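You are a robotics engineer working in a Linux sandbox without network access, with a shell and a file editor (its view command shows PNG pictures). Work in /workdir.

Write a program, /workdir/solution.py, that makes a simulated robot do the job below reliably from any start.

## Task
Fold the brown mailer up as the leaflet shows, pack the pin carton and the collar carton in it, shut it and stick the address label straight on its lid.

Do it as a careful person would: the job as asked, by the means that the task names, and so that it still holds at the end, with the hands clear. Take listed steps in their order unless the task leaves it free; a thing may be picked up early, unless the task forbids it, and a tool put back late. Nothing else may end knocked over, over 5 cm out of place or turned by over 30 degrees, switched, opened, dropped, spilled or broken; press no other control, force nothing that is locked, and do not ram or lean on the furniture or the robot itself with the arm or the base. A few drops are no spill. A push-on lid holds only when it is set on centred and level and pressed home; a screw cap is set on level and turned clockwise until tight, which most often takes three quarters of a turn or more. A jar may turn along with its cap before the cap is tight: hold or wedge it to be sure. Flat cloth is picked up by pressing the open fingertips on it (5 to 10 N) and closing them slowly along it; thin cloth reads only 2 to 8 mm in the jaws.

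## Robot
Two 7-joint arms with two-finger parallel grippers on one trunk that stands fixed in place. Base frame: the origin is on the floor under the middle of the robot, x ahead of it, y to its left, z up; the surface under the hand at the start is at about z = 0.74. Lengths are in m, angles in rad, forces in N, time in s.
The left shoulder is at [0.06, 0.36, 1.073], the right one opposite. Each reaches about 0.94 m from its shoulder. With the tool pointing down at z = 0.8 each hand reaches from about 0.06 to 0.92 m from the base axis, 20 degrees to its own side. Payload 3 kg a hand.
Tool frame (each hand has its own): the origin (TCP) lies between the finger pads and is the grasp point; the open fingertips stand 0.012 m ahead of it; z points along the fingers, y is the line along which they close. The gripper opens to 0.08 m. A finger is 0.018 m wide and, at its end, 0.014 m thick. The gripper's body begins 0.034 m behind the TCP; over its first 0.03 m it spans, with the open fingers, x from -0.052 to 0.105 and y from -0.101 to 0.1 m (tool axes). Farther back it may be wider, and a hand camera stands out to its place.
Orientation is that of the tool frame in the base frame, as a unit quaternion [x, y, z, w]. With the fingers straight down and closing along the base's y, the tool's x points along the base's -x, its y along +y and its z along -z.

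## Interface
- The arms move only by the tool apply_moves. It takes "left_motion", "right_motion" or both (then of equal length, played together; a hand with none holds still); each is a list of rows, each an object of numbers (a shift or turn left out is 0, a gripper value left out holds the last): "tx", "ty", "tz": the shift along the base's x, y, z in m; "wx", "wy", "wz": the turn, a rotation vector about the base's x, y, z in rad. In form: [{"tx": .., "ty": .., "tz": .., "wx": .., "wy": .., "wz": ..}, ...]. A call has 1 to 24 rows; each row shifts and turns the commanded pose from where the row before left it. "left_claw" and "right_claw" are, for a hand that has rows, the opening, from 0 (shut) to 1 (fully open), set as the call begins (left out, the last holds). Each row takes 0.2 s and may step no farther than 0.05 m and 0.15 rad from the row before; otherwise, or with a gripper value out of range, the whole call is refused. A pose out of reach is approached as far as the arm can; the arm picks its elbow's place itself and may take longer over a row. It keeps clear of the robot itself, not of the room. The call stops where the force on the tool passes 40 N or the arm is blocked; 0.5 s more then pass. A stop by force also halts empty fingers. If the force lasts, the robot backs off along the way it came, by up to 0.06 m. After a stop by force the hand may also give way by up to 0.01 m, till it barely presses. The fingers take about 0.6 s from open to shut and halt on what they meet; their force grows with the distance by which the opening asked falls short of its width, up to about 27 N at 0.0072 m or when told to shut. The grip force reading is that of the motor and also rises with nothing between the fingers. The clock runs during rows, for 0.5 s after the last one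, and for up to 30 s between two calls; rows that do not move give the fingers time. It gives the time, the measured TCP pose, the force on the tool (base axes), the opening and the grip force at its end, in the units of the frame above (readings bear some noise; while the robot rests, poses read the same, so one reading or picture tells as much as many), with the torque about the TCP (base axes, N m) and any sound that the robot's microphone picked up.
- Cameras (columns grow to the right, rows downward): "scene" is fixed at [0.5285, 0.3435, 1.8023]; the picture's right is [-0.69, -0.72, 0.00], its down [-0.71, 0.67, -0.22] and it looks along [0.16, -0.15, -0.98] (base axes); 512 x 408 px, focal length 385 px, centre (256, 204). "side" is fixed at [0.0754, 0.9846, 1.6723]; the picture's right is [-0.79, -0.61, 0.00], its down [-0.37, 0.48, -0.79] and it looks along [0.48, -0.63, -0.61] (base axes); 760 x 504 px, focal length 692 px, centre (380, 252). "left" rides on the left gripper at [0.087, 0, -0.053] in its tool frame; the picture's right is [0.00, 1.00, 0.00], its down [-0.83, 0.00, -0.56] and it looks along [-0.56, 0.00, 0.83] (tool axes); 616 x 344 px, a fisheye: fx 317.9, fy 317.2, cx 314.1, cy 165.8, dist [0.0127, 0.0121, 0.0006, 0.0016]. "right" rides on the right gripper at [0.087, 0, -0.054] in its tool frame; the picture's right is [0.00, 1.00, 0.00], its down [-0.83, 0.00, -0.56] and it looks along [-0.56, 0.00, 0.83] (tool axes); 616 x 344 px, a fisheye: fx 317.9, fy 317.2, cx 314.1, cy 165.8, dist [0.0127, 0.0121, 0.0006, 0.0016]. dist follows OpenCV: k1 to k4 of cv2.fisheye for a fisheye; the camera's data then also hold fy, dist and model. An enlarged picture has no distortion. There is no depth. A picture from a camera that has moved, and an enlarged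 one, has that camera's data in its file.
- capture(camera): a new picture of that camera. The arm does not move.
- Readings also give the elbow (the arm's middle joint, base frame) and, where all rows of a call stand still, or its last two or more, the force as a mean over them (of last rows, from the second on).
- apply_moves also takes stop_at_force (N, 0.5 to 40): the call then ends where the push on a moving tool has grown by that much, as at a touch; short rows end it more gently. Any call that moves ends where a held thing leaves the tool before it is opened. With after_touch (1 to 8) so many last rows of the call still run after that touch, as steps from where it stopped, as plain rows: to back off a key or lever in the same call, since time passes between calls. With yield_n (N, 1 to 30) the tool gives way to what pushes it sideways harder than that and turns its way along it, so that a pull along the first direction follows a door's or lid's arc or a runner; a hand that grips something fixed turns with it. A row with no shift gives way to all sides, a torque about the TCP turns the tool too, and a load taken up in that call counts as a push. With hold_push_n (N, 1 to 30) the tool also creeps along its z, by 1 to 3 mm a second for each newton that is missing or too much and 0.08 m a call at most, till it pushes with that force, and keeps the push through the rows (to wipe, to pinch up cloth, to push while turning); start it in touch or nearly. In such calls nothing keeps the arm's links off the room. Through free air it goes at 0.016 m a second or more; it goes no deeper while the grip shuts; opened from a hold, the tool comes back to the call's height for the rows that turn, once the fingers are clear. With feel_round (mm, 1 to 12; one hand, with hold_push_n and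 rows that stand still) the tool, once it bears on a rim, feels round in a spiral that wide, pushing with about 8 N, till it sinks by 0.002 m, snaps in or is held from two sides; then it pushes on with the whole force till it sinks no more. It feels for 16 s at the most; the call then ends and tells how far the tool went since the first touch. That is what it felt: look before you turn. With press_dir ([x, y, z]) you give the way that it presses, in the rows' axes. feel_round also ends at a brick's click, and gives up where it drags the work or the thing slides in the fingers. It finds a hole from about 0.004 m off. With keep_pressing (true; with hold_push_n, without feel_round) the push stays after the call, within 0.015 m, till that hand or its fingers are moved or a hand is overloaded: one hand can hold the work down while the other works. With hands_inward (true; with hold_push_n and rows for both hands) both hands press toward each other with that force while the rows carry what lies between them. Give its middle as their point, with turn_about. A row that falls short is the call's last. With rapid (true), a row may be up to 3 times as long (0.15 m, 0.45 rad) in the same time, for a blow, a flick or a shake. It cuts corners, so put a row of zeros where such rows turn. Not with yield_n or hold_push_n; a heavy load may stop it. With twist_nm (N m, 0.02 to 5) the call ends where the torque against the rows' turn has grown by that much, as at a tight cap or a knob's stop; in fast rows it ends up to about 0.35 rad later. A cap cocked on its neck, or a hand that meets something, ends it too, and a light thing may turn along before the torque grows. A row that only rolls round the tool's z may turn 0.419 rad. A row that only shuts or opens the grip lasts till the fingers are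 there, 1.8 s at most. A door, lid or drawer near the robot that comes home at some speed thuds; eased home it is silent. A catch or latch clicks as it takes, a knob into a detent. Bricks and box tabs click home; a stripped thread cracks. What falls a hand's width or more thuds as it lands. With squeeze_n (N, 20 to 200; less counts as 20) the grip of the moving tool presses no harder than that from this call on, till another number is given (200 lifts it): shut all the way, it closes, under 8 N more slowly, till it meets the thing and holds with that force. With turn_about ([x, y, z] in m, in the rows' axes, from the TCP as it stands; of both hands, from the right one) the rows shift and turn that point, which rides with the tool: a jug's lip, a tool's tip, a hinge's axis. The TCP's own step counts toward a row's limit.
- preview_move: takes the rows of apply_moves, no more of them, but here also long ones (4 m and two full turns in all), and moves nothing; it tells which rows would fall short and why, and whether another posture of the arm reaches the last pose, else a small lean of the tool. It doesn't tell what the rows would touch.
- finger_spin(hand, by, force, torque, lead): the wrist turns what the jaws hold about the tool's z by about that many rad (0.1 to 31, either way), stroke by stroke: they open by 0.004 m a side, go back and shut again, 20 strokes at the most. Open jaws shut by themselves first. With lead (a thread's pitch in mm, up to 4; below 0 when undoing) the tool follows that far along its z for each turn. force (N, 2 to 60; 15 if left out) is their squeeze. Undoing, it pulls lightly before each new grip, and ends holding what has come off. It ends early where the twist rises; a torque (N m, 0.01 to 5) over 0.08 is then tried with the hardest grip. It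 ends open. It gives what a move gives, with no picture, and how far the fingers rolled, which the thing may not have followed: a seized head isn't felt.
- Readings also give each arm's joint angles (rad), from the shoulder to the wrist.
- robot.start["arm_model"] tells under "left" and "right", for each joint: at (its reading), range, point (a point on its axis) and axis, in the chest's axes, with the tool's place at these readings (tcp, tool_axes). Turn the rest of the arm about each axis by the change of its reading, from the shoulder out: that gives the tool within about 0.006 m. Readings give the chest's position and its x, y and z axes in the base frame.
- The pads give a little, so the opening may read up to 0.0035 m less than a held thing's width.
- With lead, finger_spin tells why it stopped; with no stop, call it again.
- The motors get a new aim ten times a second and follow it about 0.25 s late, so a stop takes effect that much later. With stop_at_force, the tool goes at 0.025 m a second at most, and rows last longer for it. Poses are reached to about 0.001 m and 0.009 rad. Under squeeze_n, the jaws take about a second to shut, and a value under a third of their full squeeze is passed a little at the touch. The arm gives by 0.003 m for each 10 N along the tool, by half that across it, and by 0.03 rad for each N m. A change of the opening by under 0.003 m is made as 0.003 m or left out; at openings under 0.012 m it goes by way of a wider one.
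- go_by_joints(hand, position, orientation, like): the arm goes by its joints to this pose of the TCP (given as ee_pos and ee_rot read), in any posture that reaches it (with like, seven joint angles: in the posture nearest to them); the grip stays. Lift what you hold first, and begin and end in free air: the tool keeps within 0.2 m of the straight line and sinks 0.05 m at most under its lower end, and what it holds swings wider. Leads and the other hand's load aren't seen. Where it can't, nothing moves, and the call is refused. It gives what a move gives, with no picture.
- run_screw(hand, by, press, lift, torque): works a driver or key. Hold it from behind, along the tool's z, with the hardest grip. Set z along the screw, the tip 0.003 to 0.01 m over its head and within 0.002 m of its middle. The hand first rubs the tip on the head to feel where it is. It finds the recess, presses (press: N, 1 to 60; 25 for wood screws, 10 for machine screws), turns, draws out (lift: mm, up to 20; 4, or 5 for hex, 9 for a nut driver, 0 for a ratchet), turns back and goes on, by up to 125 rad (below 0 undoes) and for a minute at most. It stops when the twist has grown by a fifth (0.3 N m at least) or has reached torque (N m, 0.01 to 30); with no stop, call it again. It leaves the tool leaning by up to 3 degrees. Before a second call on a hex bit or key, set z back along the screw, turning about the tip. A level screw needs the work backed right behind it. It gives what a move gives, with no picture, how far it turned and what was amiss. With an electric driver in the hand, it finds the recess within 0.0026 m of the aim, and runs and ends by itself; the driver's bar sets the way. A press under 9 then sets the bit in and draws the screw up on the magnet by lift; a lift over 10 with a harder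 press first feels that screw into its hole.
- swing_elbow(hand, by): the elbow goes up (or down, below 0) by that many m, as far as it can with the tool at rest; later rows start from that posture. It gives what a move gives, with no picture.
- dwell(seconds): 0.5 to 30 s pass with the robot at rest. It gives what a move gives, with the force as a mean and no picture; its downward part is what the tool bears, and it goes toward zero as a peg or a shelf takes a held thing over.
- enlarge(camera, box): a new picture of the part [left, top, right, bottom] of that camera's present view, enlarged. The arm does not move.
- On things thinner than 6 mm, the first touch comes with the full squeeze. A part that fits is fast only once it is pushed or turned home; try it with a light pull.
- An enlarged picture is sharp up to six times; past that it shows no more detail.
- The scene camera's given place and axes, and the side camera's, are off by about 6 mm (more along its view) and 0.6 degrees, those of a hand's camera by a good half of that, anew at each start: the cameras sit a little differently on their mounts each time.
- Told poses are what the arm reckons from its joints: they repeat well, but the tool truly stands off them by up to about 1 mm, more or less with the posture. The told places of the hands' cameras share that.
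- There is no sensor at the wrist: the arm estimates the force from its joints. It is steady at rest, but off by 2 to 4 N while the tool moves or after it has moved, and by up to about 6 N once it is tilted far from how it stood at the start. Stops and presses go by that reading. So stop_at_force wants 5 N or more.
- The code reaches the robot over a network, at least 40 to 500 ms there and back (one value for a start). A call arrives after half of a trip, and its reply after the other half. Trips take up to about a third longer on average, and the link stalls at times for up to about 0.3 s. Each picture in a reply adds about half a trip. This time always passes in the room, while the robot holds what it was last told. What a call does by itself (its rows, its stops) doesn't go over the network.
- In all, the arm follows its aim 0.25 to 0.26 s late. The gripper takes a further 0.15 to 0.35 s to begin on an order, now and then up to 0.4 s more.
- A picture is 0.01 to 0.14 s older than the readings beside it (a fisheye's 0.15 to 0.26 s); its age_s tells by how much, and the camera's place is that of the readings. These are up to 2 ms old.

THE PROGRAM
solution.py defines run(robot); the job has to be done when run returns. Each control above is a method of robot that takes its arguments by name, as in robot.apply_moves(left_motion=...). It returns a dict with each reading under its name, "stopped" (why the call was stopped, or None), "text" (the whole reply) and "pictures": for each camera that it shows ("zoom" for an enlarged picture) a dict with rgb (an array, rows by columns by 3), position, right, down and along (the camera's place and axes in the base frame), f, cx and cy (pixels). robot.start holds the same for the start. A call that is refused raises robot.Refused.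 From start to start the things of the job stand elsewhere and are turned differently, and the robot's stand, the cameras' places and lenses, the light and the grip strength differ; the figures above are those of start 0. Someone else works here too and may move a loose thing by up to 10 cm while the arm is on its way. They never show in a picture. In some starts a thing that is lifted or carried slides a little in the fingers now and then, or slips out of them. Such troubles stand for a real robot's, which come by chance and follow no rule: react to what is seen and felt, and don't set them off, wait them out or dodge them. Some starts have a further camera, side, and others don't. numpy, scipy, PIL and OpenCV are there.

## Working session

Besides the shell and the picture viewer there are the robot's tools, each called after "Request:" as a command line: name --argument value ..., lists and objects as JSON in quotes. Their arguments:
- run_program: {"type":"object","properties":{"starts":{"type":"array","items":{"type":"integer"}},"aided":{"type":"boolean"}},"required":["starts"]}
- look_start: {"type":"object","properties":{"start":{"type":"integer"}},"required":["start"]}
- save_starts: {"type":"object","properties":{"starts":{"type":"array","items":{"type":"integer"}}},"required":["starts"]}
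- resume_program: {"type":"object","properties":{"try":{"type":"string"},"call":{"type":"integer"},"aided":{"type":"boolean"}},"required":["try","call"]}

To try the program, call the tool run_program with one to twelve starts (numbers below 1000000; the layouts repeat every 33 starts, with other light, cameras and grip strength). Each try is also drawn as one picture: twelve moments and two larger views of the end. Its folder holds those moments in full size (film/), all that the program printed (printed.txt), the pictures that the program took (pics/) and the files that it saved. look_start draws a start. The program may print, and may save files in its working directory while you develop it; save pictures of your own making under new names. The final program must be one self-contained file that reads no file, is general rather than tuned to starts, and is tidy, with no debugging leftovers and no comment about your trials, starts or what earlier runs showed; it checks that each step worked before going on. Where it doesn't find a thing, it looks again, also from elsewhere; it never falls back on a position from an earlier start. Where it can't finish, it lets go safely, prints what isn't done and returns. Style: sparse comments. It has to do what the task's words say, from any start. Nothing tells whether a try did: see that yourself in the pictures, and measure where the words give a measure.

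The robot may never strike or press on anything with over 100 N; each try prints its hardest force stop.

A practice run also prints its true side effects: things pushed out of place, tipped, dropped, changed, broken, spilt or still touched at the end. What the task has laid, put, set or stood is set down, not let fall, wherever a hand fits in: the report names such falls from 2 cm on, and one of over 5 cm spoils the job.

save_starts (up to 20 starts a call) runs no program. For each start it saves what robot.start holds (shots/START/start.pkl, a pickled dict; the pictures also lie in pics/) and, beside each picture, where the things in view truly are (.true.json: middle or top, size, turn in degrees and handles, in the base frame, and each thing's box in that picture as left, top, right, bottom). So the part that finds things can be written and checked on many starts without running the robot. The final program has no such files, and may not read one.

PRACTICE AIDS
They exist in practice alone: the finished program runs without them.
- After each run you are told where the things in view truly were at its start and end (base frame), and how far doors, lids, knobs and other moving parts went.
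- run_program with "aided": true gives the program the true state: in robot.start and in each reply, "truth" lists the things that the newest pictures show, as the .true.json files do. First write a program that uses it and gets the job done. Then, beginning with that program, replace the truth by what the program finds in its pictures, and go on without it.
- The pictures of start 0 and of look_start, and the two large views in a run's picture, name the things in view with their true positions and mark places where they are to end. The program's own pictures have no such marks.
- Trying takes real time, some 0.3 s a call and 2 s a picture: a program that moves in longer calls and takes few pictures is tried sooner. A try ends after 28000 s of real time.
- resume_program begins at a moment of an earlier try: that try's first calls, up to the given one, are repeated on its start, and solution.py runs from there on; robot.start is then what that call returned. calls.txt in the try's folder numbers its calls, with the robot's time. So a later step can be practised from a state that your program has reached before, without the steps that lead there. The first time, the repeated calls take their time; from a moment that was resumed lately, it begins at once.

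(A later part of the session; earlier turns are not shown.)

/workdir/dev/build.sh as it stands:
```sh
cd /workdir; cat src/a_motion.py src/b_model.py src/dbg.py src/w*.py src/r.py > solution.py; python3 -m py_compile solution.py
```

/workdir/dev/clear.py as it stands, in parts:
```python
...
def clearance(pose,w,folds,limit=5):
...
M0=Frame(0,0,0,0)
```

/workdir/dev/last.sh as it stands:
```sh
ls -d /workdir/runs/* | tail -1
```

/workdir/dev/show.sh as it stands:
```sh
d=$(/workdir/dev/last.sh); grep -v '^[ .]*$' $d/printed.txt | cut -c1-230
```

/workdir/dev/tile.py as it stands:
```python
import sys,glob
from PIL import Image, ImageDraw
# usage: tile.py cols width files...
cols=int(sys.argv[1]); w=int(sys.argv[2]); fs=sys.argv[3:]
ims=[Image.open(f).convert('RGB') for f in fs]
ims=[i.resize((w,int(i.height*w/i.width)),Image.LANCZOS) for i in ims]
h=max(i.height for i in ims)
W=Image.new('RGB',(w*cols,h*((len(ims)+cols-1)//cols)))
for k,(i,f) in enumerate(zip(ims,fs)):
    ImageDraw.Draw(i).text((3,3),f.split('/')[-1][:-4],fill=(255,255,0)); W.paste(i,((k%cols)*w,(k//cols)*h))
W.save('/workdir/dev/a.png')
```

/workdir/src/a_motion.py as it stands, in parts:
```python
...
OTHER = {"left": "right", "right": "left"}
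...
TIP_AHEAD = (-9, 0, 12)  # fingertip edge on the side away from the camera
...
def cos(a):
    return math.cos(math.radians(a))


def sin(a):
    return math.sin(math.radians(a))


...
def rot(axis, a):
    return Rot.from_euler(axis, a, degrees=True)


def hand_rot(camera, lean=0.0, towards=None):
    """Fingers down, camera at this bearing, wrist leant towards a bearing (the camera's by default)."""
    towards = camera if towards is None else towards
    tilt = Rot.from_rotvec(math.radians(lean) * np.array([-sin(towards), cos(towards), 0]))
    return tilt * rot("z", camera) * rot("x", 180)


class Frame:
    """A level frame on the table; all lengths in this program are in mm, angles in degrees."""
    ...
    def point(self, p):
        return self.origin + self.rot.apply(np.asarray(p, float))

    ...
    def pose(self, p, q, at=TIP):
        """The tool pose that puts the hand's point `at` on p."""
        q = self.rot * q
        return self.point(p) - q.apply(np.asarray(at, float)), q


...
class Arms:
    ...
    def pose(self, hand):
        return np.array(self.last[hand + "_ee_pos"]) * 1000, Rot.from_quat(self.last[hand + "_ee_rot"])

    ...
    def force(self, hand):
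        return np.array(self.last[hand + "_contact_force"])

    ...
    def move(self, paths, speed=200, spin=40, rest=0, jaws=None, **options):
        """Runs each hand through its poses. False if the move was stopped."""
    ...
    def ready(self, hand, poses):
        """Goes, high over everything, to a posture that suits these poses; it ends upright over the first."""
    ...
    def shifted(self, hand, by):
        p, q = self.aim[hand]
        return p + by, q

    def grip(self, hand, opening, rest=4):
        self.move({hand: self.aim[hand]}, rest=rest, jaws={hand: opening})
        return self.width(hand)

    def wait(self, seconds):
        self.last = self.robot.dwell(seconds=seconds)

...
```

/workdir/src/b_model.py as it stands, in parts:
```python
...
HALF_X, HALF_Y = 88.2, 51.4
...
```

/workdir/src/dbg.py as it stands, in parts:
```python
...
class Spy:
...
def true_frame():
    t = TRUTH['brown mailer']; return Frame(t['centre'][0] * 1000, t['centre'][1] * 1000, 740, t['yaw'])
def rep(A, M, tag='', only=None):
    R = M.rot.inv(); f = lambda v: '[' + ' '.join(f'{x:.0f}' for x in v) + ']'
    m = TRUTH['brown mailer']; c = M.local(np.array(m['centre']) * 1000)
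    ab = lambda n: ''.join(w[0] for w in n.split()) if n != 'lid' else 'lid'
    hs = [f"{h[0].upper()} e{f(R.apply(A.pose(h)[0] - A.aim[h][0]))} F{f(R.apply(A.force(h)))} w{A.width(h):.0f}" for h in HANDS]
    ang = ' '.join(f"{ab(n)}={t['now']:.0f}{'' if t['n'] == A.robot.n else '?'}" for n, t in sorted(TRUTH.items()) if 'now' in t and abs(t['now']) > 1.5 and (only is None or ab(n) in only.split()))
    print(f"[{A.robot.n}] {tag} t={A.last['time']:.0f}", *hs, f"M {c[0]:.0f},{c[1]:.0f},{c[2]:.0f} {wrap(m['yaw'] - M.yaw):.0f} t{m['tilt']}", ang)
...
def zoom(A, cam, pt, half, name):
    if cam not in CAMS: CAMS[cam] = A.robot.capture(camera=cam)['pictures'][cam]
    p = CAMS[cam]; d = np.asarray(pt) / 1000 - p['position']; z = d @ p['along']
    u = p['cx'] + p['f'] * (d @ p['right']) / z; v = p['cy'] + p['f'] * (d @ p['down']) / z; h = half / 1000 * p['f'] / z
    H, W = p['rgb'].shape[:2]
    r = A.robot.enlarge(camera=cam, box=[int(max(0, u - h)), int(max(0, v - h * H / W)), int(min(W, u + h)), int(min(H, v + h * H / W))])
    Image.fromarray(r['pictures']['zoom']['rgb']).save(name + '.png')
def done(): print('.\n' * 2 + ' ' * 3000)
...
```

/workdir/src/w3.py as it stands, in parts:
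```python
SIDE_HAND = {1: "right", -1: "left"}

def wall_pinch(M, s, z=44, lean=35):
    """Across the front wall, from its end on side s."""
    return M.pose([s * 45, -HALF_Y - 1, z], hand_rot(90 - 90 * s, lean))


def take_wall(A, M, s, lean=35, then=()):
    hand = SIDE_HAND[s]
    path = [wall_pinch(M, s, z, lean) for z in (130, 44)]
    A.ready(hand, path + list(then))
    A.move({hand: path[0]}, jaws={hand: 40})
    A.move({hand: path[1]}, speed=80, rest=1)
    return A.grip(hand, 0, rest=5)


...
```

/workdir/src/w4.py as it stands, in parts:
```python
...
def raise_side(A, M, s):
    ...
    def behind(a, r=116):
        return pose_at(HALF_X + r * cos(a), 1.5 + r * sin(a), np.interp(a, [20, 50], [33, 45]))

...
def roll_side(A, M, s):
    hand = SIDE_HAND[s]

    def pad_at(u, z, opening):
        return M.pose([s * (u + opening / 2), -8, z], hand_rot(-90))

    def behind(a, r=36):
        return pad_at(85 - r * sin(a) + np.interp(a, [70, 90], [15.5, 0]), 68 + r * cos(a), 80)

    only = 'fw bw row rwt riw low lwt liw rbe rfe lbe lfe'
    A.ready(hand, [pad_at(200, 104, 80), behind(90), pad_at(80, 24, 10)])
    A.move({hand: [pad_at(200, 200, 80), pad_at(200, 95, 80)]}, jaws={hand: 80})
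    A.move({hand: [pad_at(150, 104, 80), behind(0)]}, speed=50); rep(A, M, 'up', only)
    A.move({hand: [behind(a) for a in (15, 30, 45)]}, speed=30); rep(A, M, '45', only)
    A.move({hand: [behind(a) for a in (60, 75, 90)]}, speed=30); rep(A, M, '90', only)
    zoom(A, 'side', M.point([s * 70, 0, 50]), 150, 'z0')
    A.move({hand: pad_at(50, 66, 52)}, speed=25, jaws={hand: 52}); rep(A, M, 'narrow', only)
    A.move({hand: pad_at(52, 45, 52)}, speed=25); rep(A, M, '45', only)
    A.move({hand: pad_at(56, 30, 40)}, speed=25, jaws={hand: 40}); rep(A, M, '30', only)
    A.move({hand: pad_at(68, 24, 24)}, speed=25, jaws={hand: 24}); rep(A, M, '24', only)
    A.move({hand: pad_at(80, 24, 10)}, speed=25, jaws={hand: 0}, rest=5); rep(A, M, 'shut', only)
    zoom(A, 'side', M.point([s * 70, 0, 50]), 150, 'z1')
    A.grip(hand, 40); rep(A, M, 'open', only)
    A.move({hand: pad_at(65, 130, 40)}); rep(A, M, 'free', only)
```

Request:
resume_program --try "024_start8" --call 148 --aided true

```text
start 8: the program ran to its end; ended at 465 s after 41 calls; force stops 0; side effects: none; picture: runs/025_start8/film.png
truly, at the start (base frame, m): brown mailer middle [0.588, 0.051, 0.741], turned -1.0 degrees; pin carton middle [0.532, 0.484, 0.75], turned -138.0 degrees; brown mailer inside top [0.588, 0.055, 0.743], turned -1.0 degrees; collar carton middle [0.434, 0.456, 0.749], turned 104.0 degrees; address label middle [0.576, -0.245, 0.815], turned -90.0 degrees; brown mailer left front ear middle [0.479, -0.029, 0.741], turned to -0.0 degrees (shut 90.0, open 0.0); brown mailer tuck flap middle [0.592, 0.293, 0.741], turned to -0.0 degrees (shut 90.0, open 0.0); brown mailer front wall middle [0.587, -0.031, 0.741], turned to 0.0 degrees (shut 90.0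, open 0.0); brown mailer left outer wall middle [0.468, 0.053, 0.741], turned to -0.0 degrees (shut 90.0, open 0.0); brown mailer left wall top middle [0.433, 0.054, 0.741], turned to -0.0 degrees (shut 90.0, open 0.0); brown mailer left lid wing middle [0.49, 0.217, 0.741], turned to 0.0 degrees (shut 90.0, open 0.0); brown mailer lid middle [0.59, 0.216, 0.741], turned to -0.0 degrees (shut 90.0, open 0.0); brown mailer left inner wall middle [0.399, 0.054, 0.741], turned to -0.0 degrees (shut 90.0, open 0.0); brown mailer right front ear middle [0.694, -0.032, 0.741], turned to -0.0 degrees (shut 90.0, open 0.0); brown mailer left back ear middle [0.482, 0.134, 0.741], turned to 0.0 degrees (shut 90.0, open 0.0); label feeder middle [0.621, -0.245, 0.777], turned -90.0 degrees
truly, at the end (base frame, m): brown mailer middle [0.569, 0.171, 0.741], turned -90.0 degrees; pin carton middle [0.532, 0.484, 0.75], turned -138.0 degrees; brown mailer inside top [0.573, 0.171, 0.743], turned -90.0 degrees; collar carton middle [0.434, 0.456, 0.749], turned 104.0 degrees; address label middle [0.576, -0.245, 0.815], turned -90.0 degrees; brown mailer left wall top middle [0.57, 0.326, 0.742], turned to -0.6 degrees (shut 90.0, open 0.0); brown mailer left inner wall middle [0.57, 0.36, 0.743], turned to 1.3 degrees (shut 90.0, open 0.0); brown mailer left outer wall middle [0.569, 0.291, 0.742], turned to 0.6 degrees (shut 90.0, open 0.0); brown mailer left front ear middle [0.539, 0.257, 0.772], turned to 87.5 degrees (shut 90.0, open 0.0); brown mailer left back ear middle [0.604, 0.257, 0.775], turned to 86.5 degrees (shut 90.0, open 0.0); brown mailer left lid wing middle [0.643, 0.271, 0.852], turned to -0.8 degrees (shut 90.0, open 0.0); brown mailer front wall middle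 [0.516, 0.171, 0.773], turned to 87.6 degrees (shut 90.0, open 0.0); brown mailer back wall middle [0.627, 0.171, 0.773], turned to 79.0 degrees (shut 90.0, open 0.0); brown mailer lid middle [0.643, 0.171, 0.852], turned to -0.2 degrees (shut 90.0, open 0.0); brown mailer tuck flap middle [0.649, 0.171, 0.929], turned to 16.9 degrees (shut 90.0, open 0.0); brown mailer right front ear middle [0.539, 0.086, 0.772], turned to 88.3 degrees (shut 90.0, open 0.0)
truly, parts that move: brown mailer left front ear turns from 90 (shut) to 0 (open) degrees: -0 at the start, -19.8 to 150.2 on the way, 87.5 at the end; brown mailer tuck flap turns from 90 (shut) to 0 (open) degrees: -0 at the start, -0 to 17.2 on the way, 16.9 at the end; brown mailer front wall turns from 90 (shut) to 0 (open) degrees: 0 at the start, 0 to 90.4 on the way, 87.6 at the end; brown mailer left outer wall turns from 90 (shut) to 0 (open) degrees: -0 at the start, -0.1 to 15.2 on the way, 0.6 at the end; brown mailer left wall top turns from 90 (shut) to 0 (open) degrees: -0 at the start, -0.7 to 5.5 on the way, -0.6 at the end; brown mailer left lid wing turns from 90 (shut) to 0 (open) degrees: 0 at the start, -1 to 0 on the way, -0.8 at the end; brown mailer lid turns from 90 (shut) to 0 (open) degrees: -0 at the start, -0.2 to 0.3 on the way, -0.2 at the end; brown mailer left inner wall turns from 90 (shut) to 0 (open) degrees: -0 at the start, -0 to 1.6 on the way, 1.3 at the end
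```

```bash
cd /workdir; bash dev/show.sh; d=$(bash dev/last.sh); python3 dev/tile.py 3 500 $d/z0.png $d/z1.png $d/zz.png
```

```text
[12] push z0=0.9 t=401 L e[0 0 -0] F[2 -7 25] w60 R e[6 1 -1] F[14 -1 2] w0 M 0,0,2 0 t0 bw=78? fw=88? lbe=87 lfe=88 rbe=87 rfe=88 tf=17?
[13] up t=406 L e[-0 0 -0] F[1 -7 24] w60 R e[6 1 3] F[14 -4 9] w0 M 0,1,2 0 t0 bw=78? fw=88? lbe=87 lfe=88 rbe=87 rfe=88 riw=34 rwt=8 tf=17?
[14] off t=409 L e[-0 0 -0] F[1 -8 26] w60 R e[0 0 -1] F[1 0 -0] w0 M 0,1,2 0 t0 bw=78? fw=88? lbe=87 lfe=88 rbe=87 rfe=88 riw=12 tf=17?
[15] under t=412 L e[-0 1 -0] F[1 -8 25] w60 R e[1 0 0] F[2 0 2] w0 M 0,1,2 0 t0 bw=78? fw=88? lbe=87 lfe=88 rbe=87 rfe=88 riw=28 rwt=10 tf=17?
[16] 40 t=415 L e[-0 1 -0] F[1 -7 26] w60 R e[0 0 -1] F[3 0 1] w0 M -1,1,14 0 t7 bw=78? fw=88? lbe=87 lfe=88 low=6 rbe=87 rfe=88 riw=24 row=11 rwt=8
[17] 70 t=417 L e[-0 1 -0] F[1 -7 26] w60 R e[-1 1 -1] F[3 -1 2] w0 M -4,1,33 0 t16 bw=78? fw=88? lbe=86 lfe=88 liw=2 low=9 lwt=6 rbe=87 rfe=88 riw=12 row=33
[18] 104 t=419 L e[-0 1 -0] F[1 -6 24] w60 R e[2 1 1] F[10 -1 7] w0 M -3,1,25 0 t15 bw=78? fw=88 lbe=86 lfe=88 liw=2 low=15 rbe=93 rfe=109 riw=9 row=91 rwt=10
[20] let go t=428 L e[-0 1 -0] F[-1 -7 25] w60 R e[-0 0 -1] F[1 -1 2] w0 M 0,1,2 0 t0 bw=78? fw=88 lbe=86 lfe=88 rbe=93? rfe=88 riw=12 row=49
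[24] up t=439 L e[-1 1 -0] F[2 -5 24] w60 R e[0 -0 -0] F[4 -1 1] w80 M 0,1,2 0 t0 bw=78? fw=88? lbe=86 lfe=88 rbe=88 rfe=89 riw=17 row=84 rwt=5
[25] 45 t=441 L e[-1 1 -0] F[1 -6 26] w60 R e[0 -0 0] F[4 1 0] w79 M 0,1,2 0 t0 bw=78? fw=88? lbe=86 lfe=88 rbe=90 rfe=90 riw=31 row=90 rwt=18
[26] 90 t=443 L e[-1 1 -0] F[1 -6 25] w60 R e[-0 0 1] F[2 -1 0] w79 M 0,1,1 0 t0 bw=78? fw=88? lbe=86 lfe=88 rbe=91 rfe=90 riw=38 row=90 rwt=53
[29] narrow t=446 L e[-1 1 -0] F[1 -6 25] w60 R e[1 0 1] F[3 0 1] w52 M 0,1,1 0 t0 bw=78? fw=88 lbe=86 lfe=88 rbe=88 rfe=90? riw=35 row=86 rwt=63
[30] 45 t=448 L e[-1 1 -0] F[1 -6 25] w60 R e[0 -0 1] F[1 -2 3] w52 M 0,1,1 0 t0 bw=78? fw=88 lbe=86 lfe=88 rbe=89 rfe=90? riw=53 row=88 rwt=74
[31] 30 t=450 L e[-1 1 -0] F[1 -6 25] w60 R e[-0 0 1] F[-1 -2 2] w40 M 0,1,1 0 t0 bw=78 fw=88 lbe=86 lfe=88 rbe=89 rfe=90? riw=75 row=88 rwt=71
[32] 24 t=451 L e[-1 1 -0] F[1 -5 25] w60 R e[-0 0 1] F[-1 -1 1] w24 M 0,1,1 0 t0 bw=78 fw=88 lbe=86 lfe=88 rbe=89 rfe=90? riw=94 row=89 rwt=69
[33] shut t=454 L e[-1 1 -0] F[1 -6 25] w60 R e[-0 -0 -1] F[-2 1 -0] w9 M 0,1,2 0 t0 bw=78 fw=88 lbe=86 lfe=88 rbe=90 rfe=90? riw=113 row=90 rwt=67
[35] open t=457 L e[-0 2 -0] F[1 -5 25] w60 R e[-0 0 -0] F[1 0 0] w40 M 0,1,2 0 t0 bw=79 fw=88 lbe=86 lfe=88 rbe=89 rfe=90? riw=104 row=89 rwt=56
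[36] free t=458 L e[-0 2 -0] F[1 -5 24] w60 R e[0 -1 -0] F[1 1 -1] w40 M 0,1,2 0 t0 bw=79? fw=88? lbe=86 lfe=88 rbe=86 rfe=90? riw=63 row=51 rwt=39
```

View /workdir/dev/a.png

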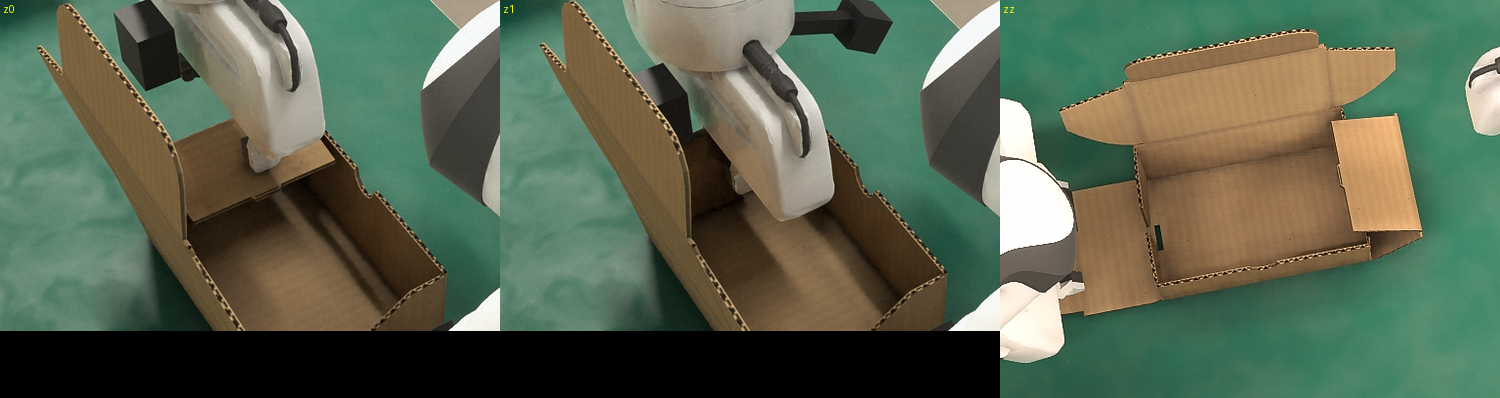

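```bash
cd /workdir; cat > src/r.py <<'E'


def run(robot):
    A = Arms(Spy(robot)); A.wait(0.5); M = Frame(568, 171, 740, -90); s = 1; hand = "right"
    only = 'fw bw row rwt riw rbe rfe'
    def pad_at(u, z, opening):
        return M.pose([s * (u + opening / 2), -8, z], hand_rot(-90))
    A.move({hand: pad_at(77.5, 24, 14)}, speed=25, jaws={hand: 14}, rest=3); rep(A, M, '14', only)
    for z in (22, 20, 18, 16, 14, 12):
        A.move({hand: pad_at(77.5, z, 14)}, speed=10, rest=2); rep(A, M, f'z{z}', only)
        if A.force(hand)[2] > 20: break
    A.grip(hand, 0, 6); rep(A, M, 'shut', only)
    zoom(A, 'side', M.point([s * 70, 0, 50]), 100, 'z1')
    A.move({hand: pad_at(77.5, 22, 14)}, speed=10, jaws={hand: 40}, rest=3); rep(A, M, 'open', only)
    A.move({hand: pad_at(65, 130, 40)}); rep(A, M, 'free', only)
    A.ready("right", [M.pose([250, -50, 300], hand_rot(-90))])
    zoom(A, 'scene', M.point([0, 0, 50]), 150, 'zz')
    done()
E
bash dev/build.sh; sed -n 178,183p runs/025_start8/calls.txt
```

```text
178 448.3 s apply_moves
179 450.0 s apply_moves
180 451.3 s apply_moves
181 453.5 s apply_moves
182 453.9 s enlarge
183 456.8 s apply_moves
```

Request:
resume_program --try "025_start8" --call 180 --aided true

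```text
start 8: the program ran to its end; ended at 477 s after 17 calls; force stops 0; side effects: pk box left roll is still touched; picture: runs/026_start8/film.png
truly, at the start (base frame, m): brown mailer middle [0.588, 0.051, 0.741], turned -1.0 degrees; pin carton middle [0.532, 0.484, 0.75], turned -138.0 degrees; brown mailer inside top [0.588, 0.055, 0.743], turned -1.0 degrees; collar carton middle [0.434, 0.456, 0.749], turned 104.0 degrees; address label middle [0.576, -0.245, 0.815], turned -90.0 degrees; brown mailer left front ear middle [0.479, -0.029, 0.741], turned to -0.0 degrees (shut 90.0, open 0.0); brown mailer tuck flap middle [0.592, 0.293, 0.741], turned to -0.0 degrees (shut 90.0, open 0.0); brown mailer front wall middle [0.587, -0.031, 0.741], turned to 0.0 degrees (shut 90.0, open 0.0); brown mailer left outer wall middle [0.468, 0.053, 0.741], turned to -0.0 degrees (shut 90.0, open 0.0); brown mailer left wall top middle [0.433, 0.054, 0.741], turned to -0.0 degrees (shut 90.0, open 0.0); brown mailer left lid wing middle [0.49, 0.217, 0.741], turned to 0.0 degrees (shut 90.0, open 0.0); brown mailer lid middle [0.59, 0.216, 0.741], turned to -0.0 degrees (shut 90.0, open 0.0); brown mailer left inner wall middle [0.399, 0.054, 0.741], turned to -0.0 degrees (shut 90.0, open 0.0); brown mailer right front ear middle [0.694, -0.032, 0.741], turned to -0.0 degrees (shut 90.0, open 0.0); brown mailer left back ear middle [0.482, 0.134, 0.741], turned to 0.0 degrees (shut 90.0, open 0.0); label feeder middle [0.621, -0.245, 0.777], turned -90.0 degrees
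truly, at the end (base frame, m): brown mailer middle [0.57, 0.171, 0.742], turned -90.0 degrees; pin carton middle [0.532, 0.484, 0.75], turned -138.0 degrees; brown mailer inside top [0.574, 0.171, 0.743], turned -90.0 degrees; collar carton middle [0.434, 0.456, 0.749], turned 104.0 degrees; address label middle [0.576, -0.245, 0.815], turned -90.0 degrees; brown mailer left wall top middle [0.57, 0.326, 0.741], turned to -0.6 degrees (shut 90.0, open 0.0); brown mailer left inner wall middle [0.57, 0.36, 0.742], turned to 1.5 degrees (shut 90.0, open 0.0); brown mailer left outer wall middle [0.57, 0.291, 0.741], turned to -0.0 degrees (shut 90.0, open 0.0); brown mailer left front ear middle [0.54, 0.257, 0.772], turned to 87.5 degrees (shut 90.0, open 0.0); brown mailer left back ear middle [0.604, 0.257, 0.775], turned to 86.5 degrees (shut 90.0, open 0.0); brown mailer left lid wing middle [0.641, 0.271, 0.853], turned to -0.8 degrees (shut 90.0, open 0.0); brown mailer front wall middle [0.517, 0.171, 0.773], turned to 87.6 degrees (shut 90.0, open 0.0); brown mailer back wall middle [0.626, 0.171, 0.773], turned to 80.4 degrees (shut 90.0, open 0.0); brown mailer lid middle [0.64, 0.171, 0.853], turned to -0.2 degrees (shut 90.0, open 0.0); brown mailer right front ear middle [0.539, 0.086, 0.772], turned to 88.3 degrees (shut 90.0, open 0.0); brown mailer tuck flap middle [0.645, 0.171, 0.93], turned to 16.9 degrees (shut 90.0, open 0.0)
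truly, parts that move: brown mailer left front ear turns from 90 (shut) to 0 (open) degrees: -0 at the start, -0 to 87.7 on the way, 87.5 at the end; brown mailer tuck flap turns from 90 (shut) to 0 (open) degrees: -0 at the start, -0 to 17 on the way, 16.9 at the end; brown mailer front wall turns from 90 (shut) to 0 (open) degrees: 0 at the start, 0 to 88.2 on the way, 87.6 at the end; brown mailer left outer wall turns from 90 (shut) to 0 (open) degrees: -0 at the start, -1.3 to 15.2 on the way, -0 at the end; brown mailer left wall top turns from 90 (shut) to 0 (open) degrees: -0 at the start, -0.7 to 5.5 on the way, -0.6 at the end; brown mailer left lid wing turns from 90 (shut) to 0 (open) degrees: 0 at the start, -0.9 to 0 on the way, -0.8 at the end; brown mailer lid turns from 90 (shut) to 0 (open) degrees: -0 at the start, -0.2 to -0 on the way, -0.2 at the end; brown mailer left inner wall turns from 90 (shut) to 0 (open) degrees: -0 at the start, -0 to 1.6 on the way, 1.5 at the end
```

```bash
cd /workdir; bash dev/show.sh; d=$(bash dev/last.sh); python3 dev/tile.py 2 600 $d/z1.png $d/zz.png
```

```text
[2] 14 t=454 L e[0 0 0] F[1 -6 25] w60 R e[-1 0 -1] F[-4 1 -1] w15 M 0,1,2 0 t0 fw=88 rbe=90 rfe=89 riw=111 row=90 rwt=62
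[3] z22 t=456 L e[0 -0 0] F[1 -5 25] w60 R e[-1 0 1] F[-2 -1 2] w15 M 0,1,1 0 t0 fw=88 rbe=90 rfe=89 riw=111 row=90 rwt=62
[4] z20 t=458 L e[0 0 0] F[1 -5 25] w60 R e[-1 0 3] F[-4 -1 4] w15 M 0,1,2 0 t0 fw=88 rbe=90 rfe=89 riw=112 row=90 rwt=62
[5] z18 t=459 L e[0 0 0] F[1 -5 24] w60 R e[-1 0 4] F[-0 -4 9] w15 M 0,1,1 0 t0 fw=88 rbe=90 rfe=90 riw=110 row=90 rwt=63
[6] z16 t=461 L e[0 0 0] F[1 -4 24] w60 R e[-2 0 6] F[-1 -5 12] w15 M 0,1,1 0 t0 fw=88 rbe=90 rfe=89 riw=108 row=90 rwt=65
[7] z14 t=462 L e[0 0 0] F[1 -4 24] w60 R e[-2 0 8] F[0 -4 16] w15 M 0,1,1 0 t0 fw=88 rbe=90 rfe=89 riw=106 row=90 rwt=68
[8] z12 t=464 L e[0 0 0] F[1 -4 23] w60 R e[-1 1 10] F[3 -6 20] w13 M 0,1,2 0 t0 fw=88 rbe=90 rfe=89 riw=104 row=90 rwt=71
[9] shut t=466 L e[0 0 0] F[1 -4 23] w60 R e[-0 1 10] F[3 -5 20] w12 M 0,2,2 0 t0 fw=88 rbe=90 rfe=89 riw=106 row=90 rwt=70
[12] open t=470 L e[0 0 0] F[1 -5 25] w60 R e[0 0 0] F[1 -1 3] w40 M 0,2,1 0 t0 fw=88 rbe=89 rfe=89 riw=94 row=89 rwt=66
[13] free t=472 L e[0 0 0] F[1 -5 25] w60 R e[1 -0 -1] F[1 -0 -1] w40 M 0,2,2 0 t0 fw=88? rbe=87 rfe=88 riw=64 row=51 rwt=39
```

View /workdir/dev/a.png

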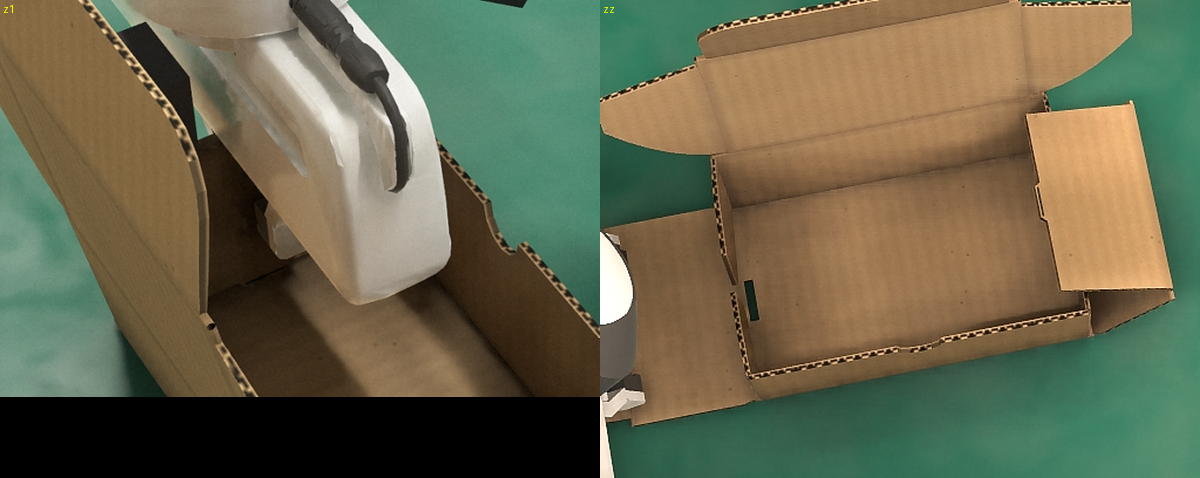

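```bash
cd /workdir; python3 - <<'E'
s=open('src/w3.py').read()
s=s.replace('''def wall_pinch(M, s, z=44, lean=35):''','''def wall_pinch(M, s, z=48, lean=35):''').replace('s * 45, -HALF_Y - 1','s * 52, -HALF_Y - 1').replace('(130, 44)','(130, 48)').replace('44.5','48.5')
open('src/w3.py','w').write(s)
s=open('src/w4.py').read()
i=s.index("    A.move({hand: [behind(a) for a in (15, 30, 45)]}")
s=s[:i]+'''    A.move({hand: [behind(a) for a in range(15, 91, 15)]}, speed=30); rep(A, M, '90', only)
    A.grip(OTHER[hand], 30)
    A.move({OTHER[hand]: A.shifted(OTHER[hand], M.rot.apply([-s * 80, 0, 100]))})
    A.move({hand: pad_at(50, 66, 52)}, speed=25, jaws={hand: 52})
    A.move({hand: pad_at(52, 45, 52)}, speed=25); rep(A, M, '45', only)
    A.move({hand: pad_at(56, 30, 40)}, speed=25, jaws={hand: 40})
    A.move({hand: pad_at(68, 24, 24)}, speed=25, jaws={hand: 24}); rep(A, M, '24', only)
    A.move({hand: pad_at(78.5, 24, 13)}, speed=25, jaws={hand: 13}, rest=3); rep(A, M, '13', only)
    for z in (20, 17, 14):
        A.move({hand: pad_at(78.5, z, 13)}, speed=10, rest=2); rep(A, M, f'z{z}', only)
    A.grip(hand, 0, 6); rep(A, M, 'shut', only)
    A.grip(hand, 40); rep(A, M, 'open', only)
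    A.move({hand: pad_at(65, 130, 40)}); rep(A, M, 'free', only)


def square_back(A, M, hand, s):
    pose = lambda y, z: M.pose([s * 50, y, z], hand_rot(90 - 90 * s))
    A.ready(hand, [pose(65, 250), pose(-10, 195)])
    A.move({hand: [pose(68, 250), pose(68, 195)]}, jaws={hand: 80}, speed=100)
    A.move({hand: pose(-8, 195)}, speed=60, rest=3); rep(A, M, 'squared', 'fw bw lid tf')
    A.move({hand: pose(45, 195)}, speed=25); rep(A, M, 'eased', 'fw bw lid tf')
    A.move({hand: pose(45, 260)})
'''
open('src/w4.py','w').write(s)
E
cat > src/r.py <<'E'


def run(robot):
    A = Arms(Spy(robot)); A.wait(0.5)
    for s in (1, -1):
        M = true_frame()
        holder = SIDE_HAND[-s]
        take_wall(A, M, -s)
        A.move({holder: A.shifted(holder, [0, 0, -6])}, speed=20, rest=2); rep(A, M, 'holding', 'fw bw')
        raise_side(A, M, s)
        if s > 0: square_back(A, M, SIDE_HAND[s], s)
        roll_side(A, M, s)
        A.ready(SIDE_HAND[s], [M.pose([s * 250, -50, 300], hand_rot(-90))])
        A.ready(holder, [M.pose([-s * 250, -50, 300], hand_rot(-90))])
        zoom(A, 'scene', M.point([0, 0, 50]), 200, f'zz{s}'); rep(A, M, 'end')
    done()
E
bash dev/build.sh
```

```text
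(no output)
```

Request:
resume_program --try "024_start8" --call 148 --aided true

```text
start 8: the program ran to its end; ended at 593 s after 92 calls; force stops 0; side effects: none; picture: runs/027_start8/film.png
truly, at the start (base frame, m): brown mailer middle [0.588, 0.051, 0.741], turned -1.0 degrees; pin carton middle [0.532, 0.484, 0.75], turned -138.0 degrees; brown mailer inside top [0.588, 0.055, 0.743], turned -1.0 degrees; collar carton middle [0.434, 0.456, 0.749], turned 104.0 degrees; address label middle [0.576, -0.245, 0.815], turned -90.0 degrees; brown mailer left front ear middle [0.479, -0.029, 0.741], turned to -0.0 degrees (shut 90.0, open 0.0); brown mailer tuck flap middle [0.592, 0.293, 0.741], turned to -0.0 degrees (shut 90.0, open 0.0); brown mailer front wall middle [0.587, -0.031, 0.741], turned to 0.0 degrees (shut 90.0, open 0.0); brown mailer left outer wall middle [0.468, 0.053, 0.741], turned to -0.0 degrees (shut 90.0, open 0.0); brown mailer left wall top middle [0.433, 0.054, 0.741], turned to -0.0 degrees (shut 90.0, open 0.0); brown mailer left lid wing middle [0.49, 0.217, 0.741], turned to 0.0 degrees (shut 90.0, open 0.0); brown mailer lid middle [0.59, 0.216, 0.741], turned to -0.0 degrees (shut 90.0, open 0.0); brown mailer left inner wall middle [0.399, 0.054, 0.741], turned to -0.0 degrees (shut 90.0, open 0.0); brown mailer right front ear middle [0.694, -0.032, 0.741], turned to -0.0 degrees (shut 90.0, open 0.0); brown mailer left back ear middle [0.482, 0.134, 0.741], turned to 0.0 degrees (shut 90.0, open 0.0); label feeder middle [0.621, -0.245, 0.777], turned -90.0 degrees
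truly, at the end (base frame, m): brown mailer middle [0.57, 0.183, 0.741], turned -91.0 degrees; pin carton middle [0.532, 0.484, 0.75], turned -138.0 degrees; brown mailer inside top [0.574, 0.183, 0.743], turned -91.0 degrees; collar carton middle [0.434, 0.456, 0.749], turned 104.0 degrees; address label middle [0.576, -0.245, 0.815], turned -90.0 degrees; brown mailer left lid wing middle [0.631, 0.282, 0.854], turned to -0.6 degrees (shut 90.0, open 0.0); brown mailer right lid wing middle [0.628, 0.082, 0.854], turned to -1.1 degrees (shut 90.0, open 0.0); brown mailer tuck flap middle [0.626, 0.182, 0.931], turned to 17.2 degrees (shut 90.0, open 0.0); brown mailer left wall top middle [0.572, 0.31, 0.794], turned to 54.0 degrees (shut 90.0, open 0.0); brown mailer left inner wall middle [0.571, 0.279, 0.805], turned to 60.0 degrees (shut 90.0, open 0.0); brown mailer right wall top middle [0.568, 0.054, 0.793], turned to 52.2 degrees (shut 90.0, open 0.0); brown mailer right inner wall middle [0.569, 0.085, 0.804], turned to 63.1 degrees (shut 90.0, open 0.0); brown mailer left outer wall middle [0.572, 0.291, 0.766], turned to 50.9 degrees (shut 90.0, open 0.0); brown mailer left front ear middle [0.541, 0.269, 0.772], turned to 87.7 degrees (shut 90.0, open 0.0); brown mailer lid middle [0.629, 0.182, 0.854], turned to 0.5 degrees (shut 90.0, open 0.0); brown mailer left back ear middle [0.602, 0.269, 0.773], turned to 86.4 degrees (shut 90.0, open 0.0)
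truly, parts that move: brown mailer left front ear turns from 90 (shut) to 0 (open) degrees: -0 at the start, -0 to 90 on the way, 87.7 at the end; brown mailer tuck flap turns from 90 (shut) to 0 (open) degrees: -0 at the start, -0 to 19.9 on the way, 17.2 at the end; brown mailer front wall turns from 90 (shut) to 0 (open) degrees: 0 at the start, 0 to 90.7 on the way, 87.9 at the end; brown mailer left outer wall turns from 90 (shut) to 0 (open) degrees: -0 at the start, -0 to 90.4 on the way, 50.9 at the end; brown mailer left wall top turns from 90 (shut) to 0 (open) degrees: -0 at the start, -0.4 to 98.1 on the way, 54 at the end; brown mailer left lid wing turns from 90 (shut) to 0 (open) degrees: 0 at the start, -0.9 to 12.4 on the way, -0.6 at the end; brown mailer lid turns from 90 (shut) to 0 (open) degrees: -0 at the start, -0.2 to 5.5 on the way, 0.5 at the end; brown mailer left inner wall turns from 90 (shut) to 0 (open) degrees: -0 at the start, -0 to 101.3 on the way, 60 at the end
```

```bash
cd /workdir; bash dev/show.sh; d=$(bash dev/last.sh); python3 dev/tile.py 2 600 $d/zz1.png $d/zz-1.png
```

```text
[6] holding t=388 L e[-0 0 5] F[2 -4 19] w3 R e[-1 -1 0] F[1 1 0] w30 M -0,-1,2 0 t0 bw=78 fw=90
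[12] push z0=0.6 t=401 L e[-3 1 6] F[-5 -2 1] w3 R e[3 1 -0] F[10 0 2] w0 M -3,0,2 0 t0 bw=77 fw=90 lbe=87 lfe=88 rbe=87? rfe=88 tf=17?
[13] up t=406 L e[-3 1 6] F[-7 -2 1] w3 R e[2 1 1] F[7 0 3] w0 M -3,0,2 0 t0 bw=77 fw=90 lbe=87 lfe=88 rbe=87 rfe=88 riw=28 rwt=14 tf=17?
[14] off t=409 L e[0 0 6] F[1 -0 -1] w3 R e[0 -0 -1] F[1 1 -0] w0 M 0,0,2 0 t0 bw=77 fw=90 lbe=87 lfe=88 rbe=87? rfe=88 riw=9 tf=17?
[15] under t=412 L e[-1 1 6] F[-2 0 2] w3 R e[1 0 0] F[3 1 3] w0 M -1,0,2 0 t0 bw=77 fw=90 lbe=87 lfe=88 rbe=87 rfe=88 riw=24 row=2 rwt=11 tf=17?
[16] 40 t=414 L e[-0 1 5] F[-1 -1 2] w3 R e[-0 0 -0] F[1 0 1] w0 M 0,0,2 0 t0 bw=77 fw=90 lbe=87 lfe=88 rbe=87 rfe=88 riw=20 row=28 rwt=9
[17] 70 t=416 L e[-1 1 5] F[0 0 1] w3 R e[-0 1 -0] F[3 -1 3] w0 M 0,0,2 0 t0 bw=77? fw=90 lbe=87 lfe=88 rbe=87 rfe=88 riw=19 row=59 rwt=8
[18] 104 t=419 L e[-1 1 5] F[-1 -0 1] w3 R e[-0 0 0] F[2 1 3] w0 M 0,0,2 0 t0 bw=77? fw=90 lbe=87 lfe=88 rbe=90 rfe=90 riw=22 row=90 rwt=11
[20] let go t=427 L e[-0 1 5] F[-0 -0 0] w3 R e[-0 0 -0] F[1 -1 2] w0 M 0,0,2 0 t0 bw=77 fw=90 lbe=87 lfe=88 rbe=90? rfe=88 riw=11 row=90?
[24] squared t=438 L e[-0 0 5] F[1 -2 1] w3 R e[0 0 0] F[2 -0 0] w80 M 0,0,2 0 t0 bw=89 fw=90 lid=6 tf=20
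[25] eased t=442 L e[-0 1 5] F[1 -0 1] w3 R e[-0 -1 -0] F[0 -1 0] w80 M 0,0,2 0 t0 bw=87 fw=90 tf=18
[30] up t=452 L e[-0 1 5] F[1 0 1] w3 R e[-0 -0 -0] F[4 1 1] w80 M 0,0,1 0 t0 bw=85? fw=90 lbe=87 lfe=88 rbe=89 rfe=89 riw=15 row=85 rwt=5
[31] 90 t=456 L e[-1 1 5] F[0 -1 2] w3 R e[-0 -0 0] F[3 -1 1] w80 M -1,0,2 0 t0 bw=85? fw=90 lbe=87 lfe=88 rbe=90 rfe=90 riw=22 row=90 rwt=67
[35] 45 t=464 L e[-0 0 5] F[-0 -2 1] w30 R e[-0 -0 0] F[1 -0 2] w52 M -1,0,1 0 t0 bw=85 fw=88 lbe=87? lfe=88 rbe=89 rfe=89 riw=29 row=88 rwt=97
[37] 24 t=466 L e[-0 0 5] F[-0 -2 1] w30 R e[-1 -0 1] F[-1 -1 2] w23 M 0,0,1 0 t0 bw=86 fw=88 lbe=87? lfe=88 rbe=90 rfe=89 riw=64 row=89 rwt=98
[38] 13 t=469 L e[-0 0 5] F[-0 -2 1] w30 R e[1 0 2] F[2 -1 4] w16 M 4,1,1 0 t0 bw=86 fw=88 lbe=87? lfe=88 rbe=90 rfe=90 riw=95 row=90 rwt=74
[39] z20 t=470 L e[-0 -0 5] F[-0 -2 1] w30 R e[1 0 6] F[7 -5 14] w16 M 4,1,1 0 t0 bw=86 fw=88 lbe=87? lfe=88 rbe=90 rfe=90 riw=96 row=90 rwt=74
[40] z17 t=472 L e[-0 -0 5] F[-0 -2 1] w30 R e[1 1 7] F[7 -6 16] w16 M 4,1,1 0 t0 bw=86 fw=88 lbe=87? lfe=88 rbe=90 rfe=90 riw=97 row=90 rwt=74
[41] z14 t=474 L e[-0 -0 5] F[-0 -2 1] w30 R e[0 1 8] F[5 -3 17] w16 M 4,1,1 0 t0 bw=86 fw=88 lbe=87? lfe=88 rbe=90 rfe=90 riw=97 row=90 rwt=73
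[42] shut t=477 L e[-0 -0 5] F[-0 -2 1] w30 R e[2 2 8] F[9 -4 16] w11 M 3,1,1 0 t0 bw=86 fw=88 lbe=87? lfe=87 rbe=90 rfe=90 riw=107 row=90 rwt=70
[43] open t=480 L e[-0 0 5] F[-0 -2 1] w30 R e[2 1 8] F[0 -1 -1] w40 M 3,1,1 0 t0 bw=86 fw=88 lbe=87? lfe=87 rbe=90 rfe=90 riw=109 row=90 rwt=70
[44] free t=481 L e[-0 0 5] F[-0 -2 1] w30 R e[0 -1 -1] F[0 1 -2] w40 M 3,1,1 0 t0 bw=86? fw=88 lbe=87? lfe=87 rbe=90 rfe=90 riw=109 row=90 rwt=70
[50] end t=490 L e[0 0 0] F[-0 0 -1] w30 R e[-0 -0 0] F[-0 -0 1] w40 M 3,1,1 0 t0 bw=86? fw=88? lbe=86? lfe=87 rbe=90 rfe=90 riw=109 row=90 rwt=70 tf=17
[55] holding t=503 L e[0 -0 0] F[-1 1 -0] w30 R e[1 0 6] F[3 -1 16] w3 M 0,0,2 0 t0 bw=86 fw=90
[61] push z0=0.6 t=516 L e[-3 1 0] F[-8 2 -0] w0 R e[4 1 6] F[8 -0 4] w3 M 3,1,2 0 t0 bw=86 fw=90 lbe=86? lfe=87? rbe=90 rfe=90 riw=108 row=90 rwt=70 tf=17?
[62] up t=521 L e[-2 1 1] F[-8 1 4] w0 R e[4 1 6] F[9 -1 4] w3 M 3,-0,2 0 t0 bw=86 fw=90 lbe=86? lfe=87 liw=28 lwt=14 rbe=90 rfe=90 riw=107 row=90 rwt=70 tf=17?
[63] off t=524 L e[0 -0 0] F[-1 1 0] w0 R e[1 1 5] F[1 -0 2] w3 M 0,0,2 0 t0 bw=86 fw=90 lbe=86? lfe=87? liw=10 rbe=90 rfe=90 riw=107 row=90 rwt=70 tf=17?
[64] under t=527 L e[-1 0 0] F[-2 1 2] w0 R e[2 1 6] F[4 1 3] w3 M 1,1,2 0 t0 bw=86 fw=90 lbe=86? lfe=87 liw=25 low=2 lwt=11 rbe=89 rfe=90 riw=107 row=90 rwt=70 tf=17?
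[65] 40 t=529 L e[-0 1 0] F[-1 0 -0] w0 R e[1 1 6] F[1 1 4] w3 M 0,0,2 0 t0 bw=86 fw=90 lbe=86? lfe=87 liw=20 low=29 lwt=8 rbe=89 rfe=90 riw=107 row=90 rwt=70
[66] 70 t=531 L e[0 -0 -0] F[2 -0 0] w0 R e[1 1 6] F[2 1 4] w3 M 0,0,2 0 t0 bw=86? fw=90 lbe=86? lfe=87 liw=20 low=59 lwt=8 rbe=89 rfe=90 riw=106 row=90 rwt=70
[67] 104 t=534 L e[-6 3 3] F[-12 1 7] w0 R e[4 2 6] F[8 -1 4] w4 M 9,7,1 -6 t0 bw=86? fw=91 lbe=86? lfe=90 liw=17 low=90 lwt=6 rbe=89 rfe=90 riw=106 row=90 rwt=70
[69] let go t=542 L e[-0 0 -0] F[-0 -1 1] w0 R e[0 1 6] F[2 -1 2] w3 M 0,0,2 0 t0 bw=88 fw=90 lbe=86? lfe=90? liw=11 low=90? rbe=89 rfe=90 riw=105 row=90 rwt=70
[73] up t=553 L e[0 -0 0] F[-1 1 -1] w80 R e[0 1 6] F[2 -0 1] w3 M 0,0,2 0 t0 bw=88? fw=90 lbe=87? lfe=89 liw=15 low=86 lwt=5 rbe=89 rfe=89 riw=82 row=86 rwt=58
[74] 90 t=557 L e[0 -0 1] F[-1 -1 1] w80 R e[1 1 6] F[4 -0 1] w3 M 0,0,2 0 t0 bw=88? fw=90 lbe=90 lfe=90 liw=23 low=90 lwt=66 rbe=89? rfe=89 riw=82 row=86 rwt=58
[78] 45 t=564 L e[1 0 0] F[1 -0 1] w52 R e[0 1 5] F[0 1 2] w30 M 5,3,1 1 t0 bw=87 fw=88 lbe=89 lfe=89 liw=44 low=87 lwt=86 rbe=89? rfe=89? riw=64 row=86? rwt=52
[80] 24 t=568 L e[1 1 0] F[-0 -0 4] w24 R e[0 1 5] F[0 1 2] w30 M -1,2,1 0 t0 bw=87 fw=88 lbe=89 lfe=89 liw=63 low=89 lwt=98 rbe=89? rfe=89? riw=63 row=86? rwt=52
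[81] 13 t=570 L e[-0 1 1] F[0 0 3] w18 R e[0 1 5] F[0 1 2] w30 M -5,2,1 0 t0 bw=87 fw=88 lbe=90 lfe=90 liw=86 low=90 lwt=81 rbe=89? rfe=89? riw=63 row=86? rwt=52
[82] z20 t=572 L e[-0 1 5] F[0 -3 12] w18 R e[0 1 5] F[0 1 1] w30 M -5,2,1 0 t0 bw=87 fw=88 lbe=90 lfe=90 liw=88 low=90 lwt=79 rbe=89? rfe=89? riw=63 row=86? rwt=52
[83] z17 t=573 L e[-0 1 8] F[-2 -2 19] w18 R e[0 1 5] F[0 1 2] w30 M -5,2,1 0 t0 bw=87 fw=88 lbe=90 lfe=90 liw=90 low=90 lwt=78 rbe=89? rfe=89? riw=63 row=86? rwt=52
[84] z14 t=575 L e[-1 2 8] F[-3 -2 19] w16 R e[0 1 5] F[0 1 1] w30 M -5,2,1 0 t0 bw=87 fw=88 lbe=90 lfe=90 liw=96 low=90 lwt=74 rbe=89? rfe=89? riw=63 row=86? rwt=52
[85] shut t=578 L e[-2 2 8] F[-4 -2 18] w14 R e[0 1 5] F[0 1 1] w30 M -4,3,1 0 t0 bw=87 fw=88 lbe=89 lfe=89 liw=101 low=90 lwt=72 rbe=89? rfe=89? riw=63 row=86? rwt=52
[86] open t=581 L e[-3 1 8] F[2 0 -1] w40 R e[0 1 5] F[0 1 2] w30 M -3,2,1 0 t0 bw=86 fw=88 lbe=89 lfe=89 liw=90 low=88 lwt=70 rbe=89? rfe=89? riw=63 row=86? rwt=52
[87] free t=582 L e[0 1 0] F[1 0 1] w40 R e[0 1 5] F[-0 1 1] w30 M -15,1,1 -1 t0 bw=86? fw=88? lbe=86 lfe=88 liw=60 low=51 lwt=54 rbe=89? rfe=89? riw=63 row=86? rwt=52
[92] end t=592 L e[1 1 -0] F[1 0 -1] w40 R e[0 0 0] F[2 -0 -0] w30 M -15,1,1 -1 t0 bw=86? fw=88? lbe=86 lfe=88 liw=60 low=51 lwt=54 rbe=87? rfe=88? riw=63 row=50? rwt=52 tf=17
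```

View /workdir/dev/a.png

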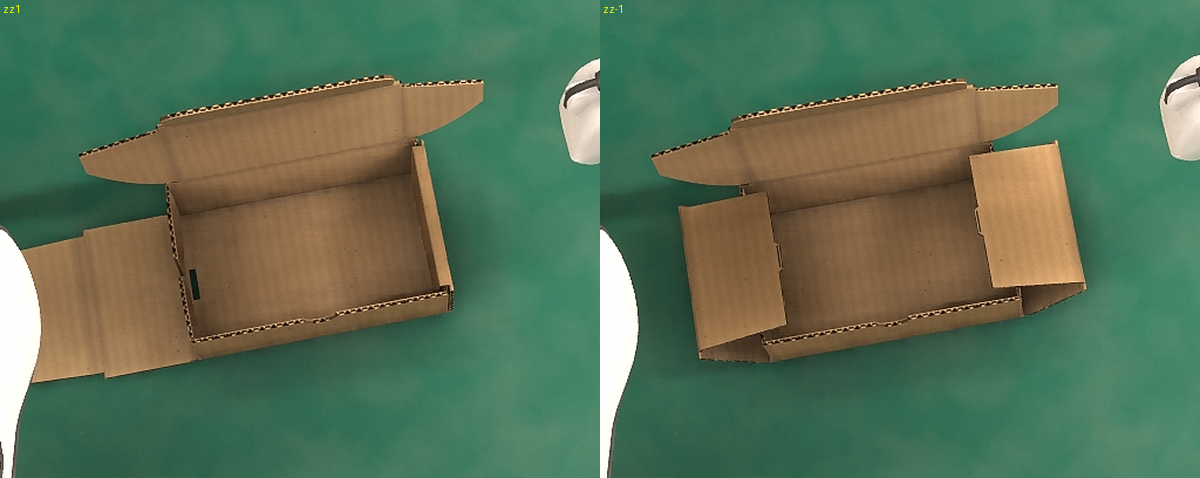

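```bash
cd /workdir; cat > src/r.py <<'E'


def run(robot):
    A = Arms(Spy(robot)); A.wait(0.5); M = Frame(568, 171, 740, -90); s = 1; hand = "right"
    only = 'fw bw row rwt riw rbe rfe'
    def pad_at(u, z, opening):
        return M.pose([s * (u + opening / 2), -8, z], hand_rot(-90))
    rep(A, M, 'begin', only)
    A.move({hand: pad_at(72, 27, 19)}, speed=25, jaws={hand: 19}, rest=2); rep(A, M, '19', only)
    A.move({hand: pad_at(77, 29, 14)}, speed=25, jaws={hand: 14}, rest=2); rep(A, M, '14', only)
    A.move({hand: pad_at(80, 29, 10)}, speed=25, jaws={hand: 0}, rest=4); rep(A, M, 'shut', only)
    zoom(A, 'side', M.point([s * 75, 0, 15]), 50, 'z1')
    A.move({hand: pad_at(80, 23, 10)}, speed=10, rest=2); rep(A, M, 'down', only)
    A.grip(hand, 12); rep(A, M, '12', only)
    A.grip(hand, 40); rep(A, M, 'open', only)
    A.move({hand: pad_at(65, 130, 40)}); rep(A, M, 'free', only)
    A.ready("right", [M.pose([250, -50, 300], hand_rot(-90))])
    zoom(A, 'side', M.point([s * 75, 0, 25]), 70, 'zz')
    done()
E
bash dev/build.sh; cat > /tmp/t.py <<'E'
exec(open('/workdir/dev/clear.py').read())
for a in (70,80,90,96,104):
  for lean in (45,55):
    F={'front':90,'back':89,'tuck':17,('outer',1):min(90,a-11),('top',1):8,('inner',1):20}
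    print(a,lean,clearance(M0.pose([88.2+116*cos(a),-28,1.5+116*sin(a)],hand_rot(0,lean),TIP_AHEAD),0,F,8))
E
python3 /tmp/t.py
```

```text
70 45 f+/inner+:1 f-/inner+:1
70 55 f+/inner+:1 f-/inner+:1
80 45 f+/inner+:1 f-/inner+:1
80 55 f+/inner+:0 f-/inner+:0
90 45 body/wing+:-0 f+/inner+:0 f-/inner+:0
90 55 body/wing+:-2 f+/inner+:0 f-/inner+:0
96 45 body/wing+:-9 f+/inner+:0 f-/inner+:0
96 55 body/wing+:-13 f-/inner+:0 f+/inner+:0
104 45 body/wing+:-18 f-/inner+:-4 f+/inner+:-4 body/lid:5
104 55 body/wing+:-20 f+/inner+:-5 f-/inner+:-5
```

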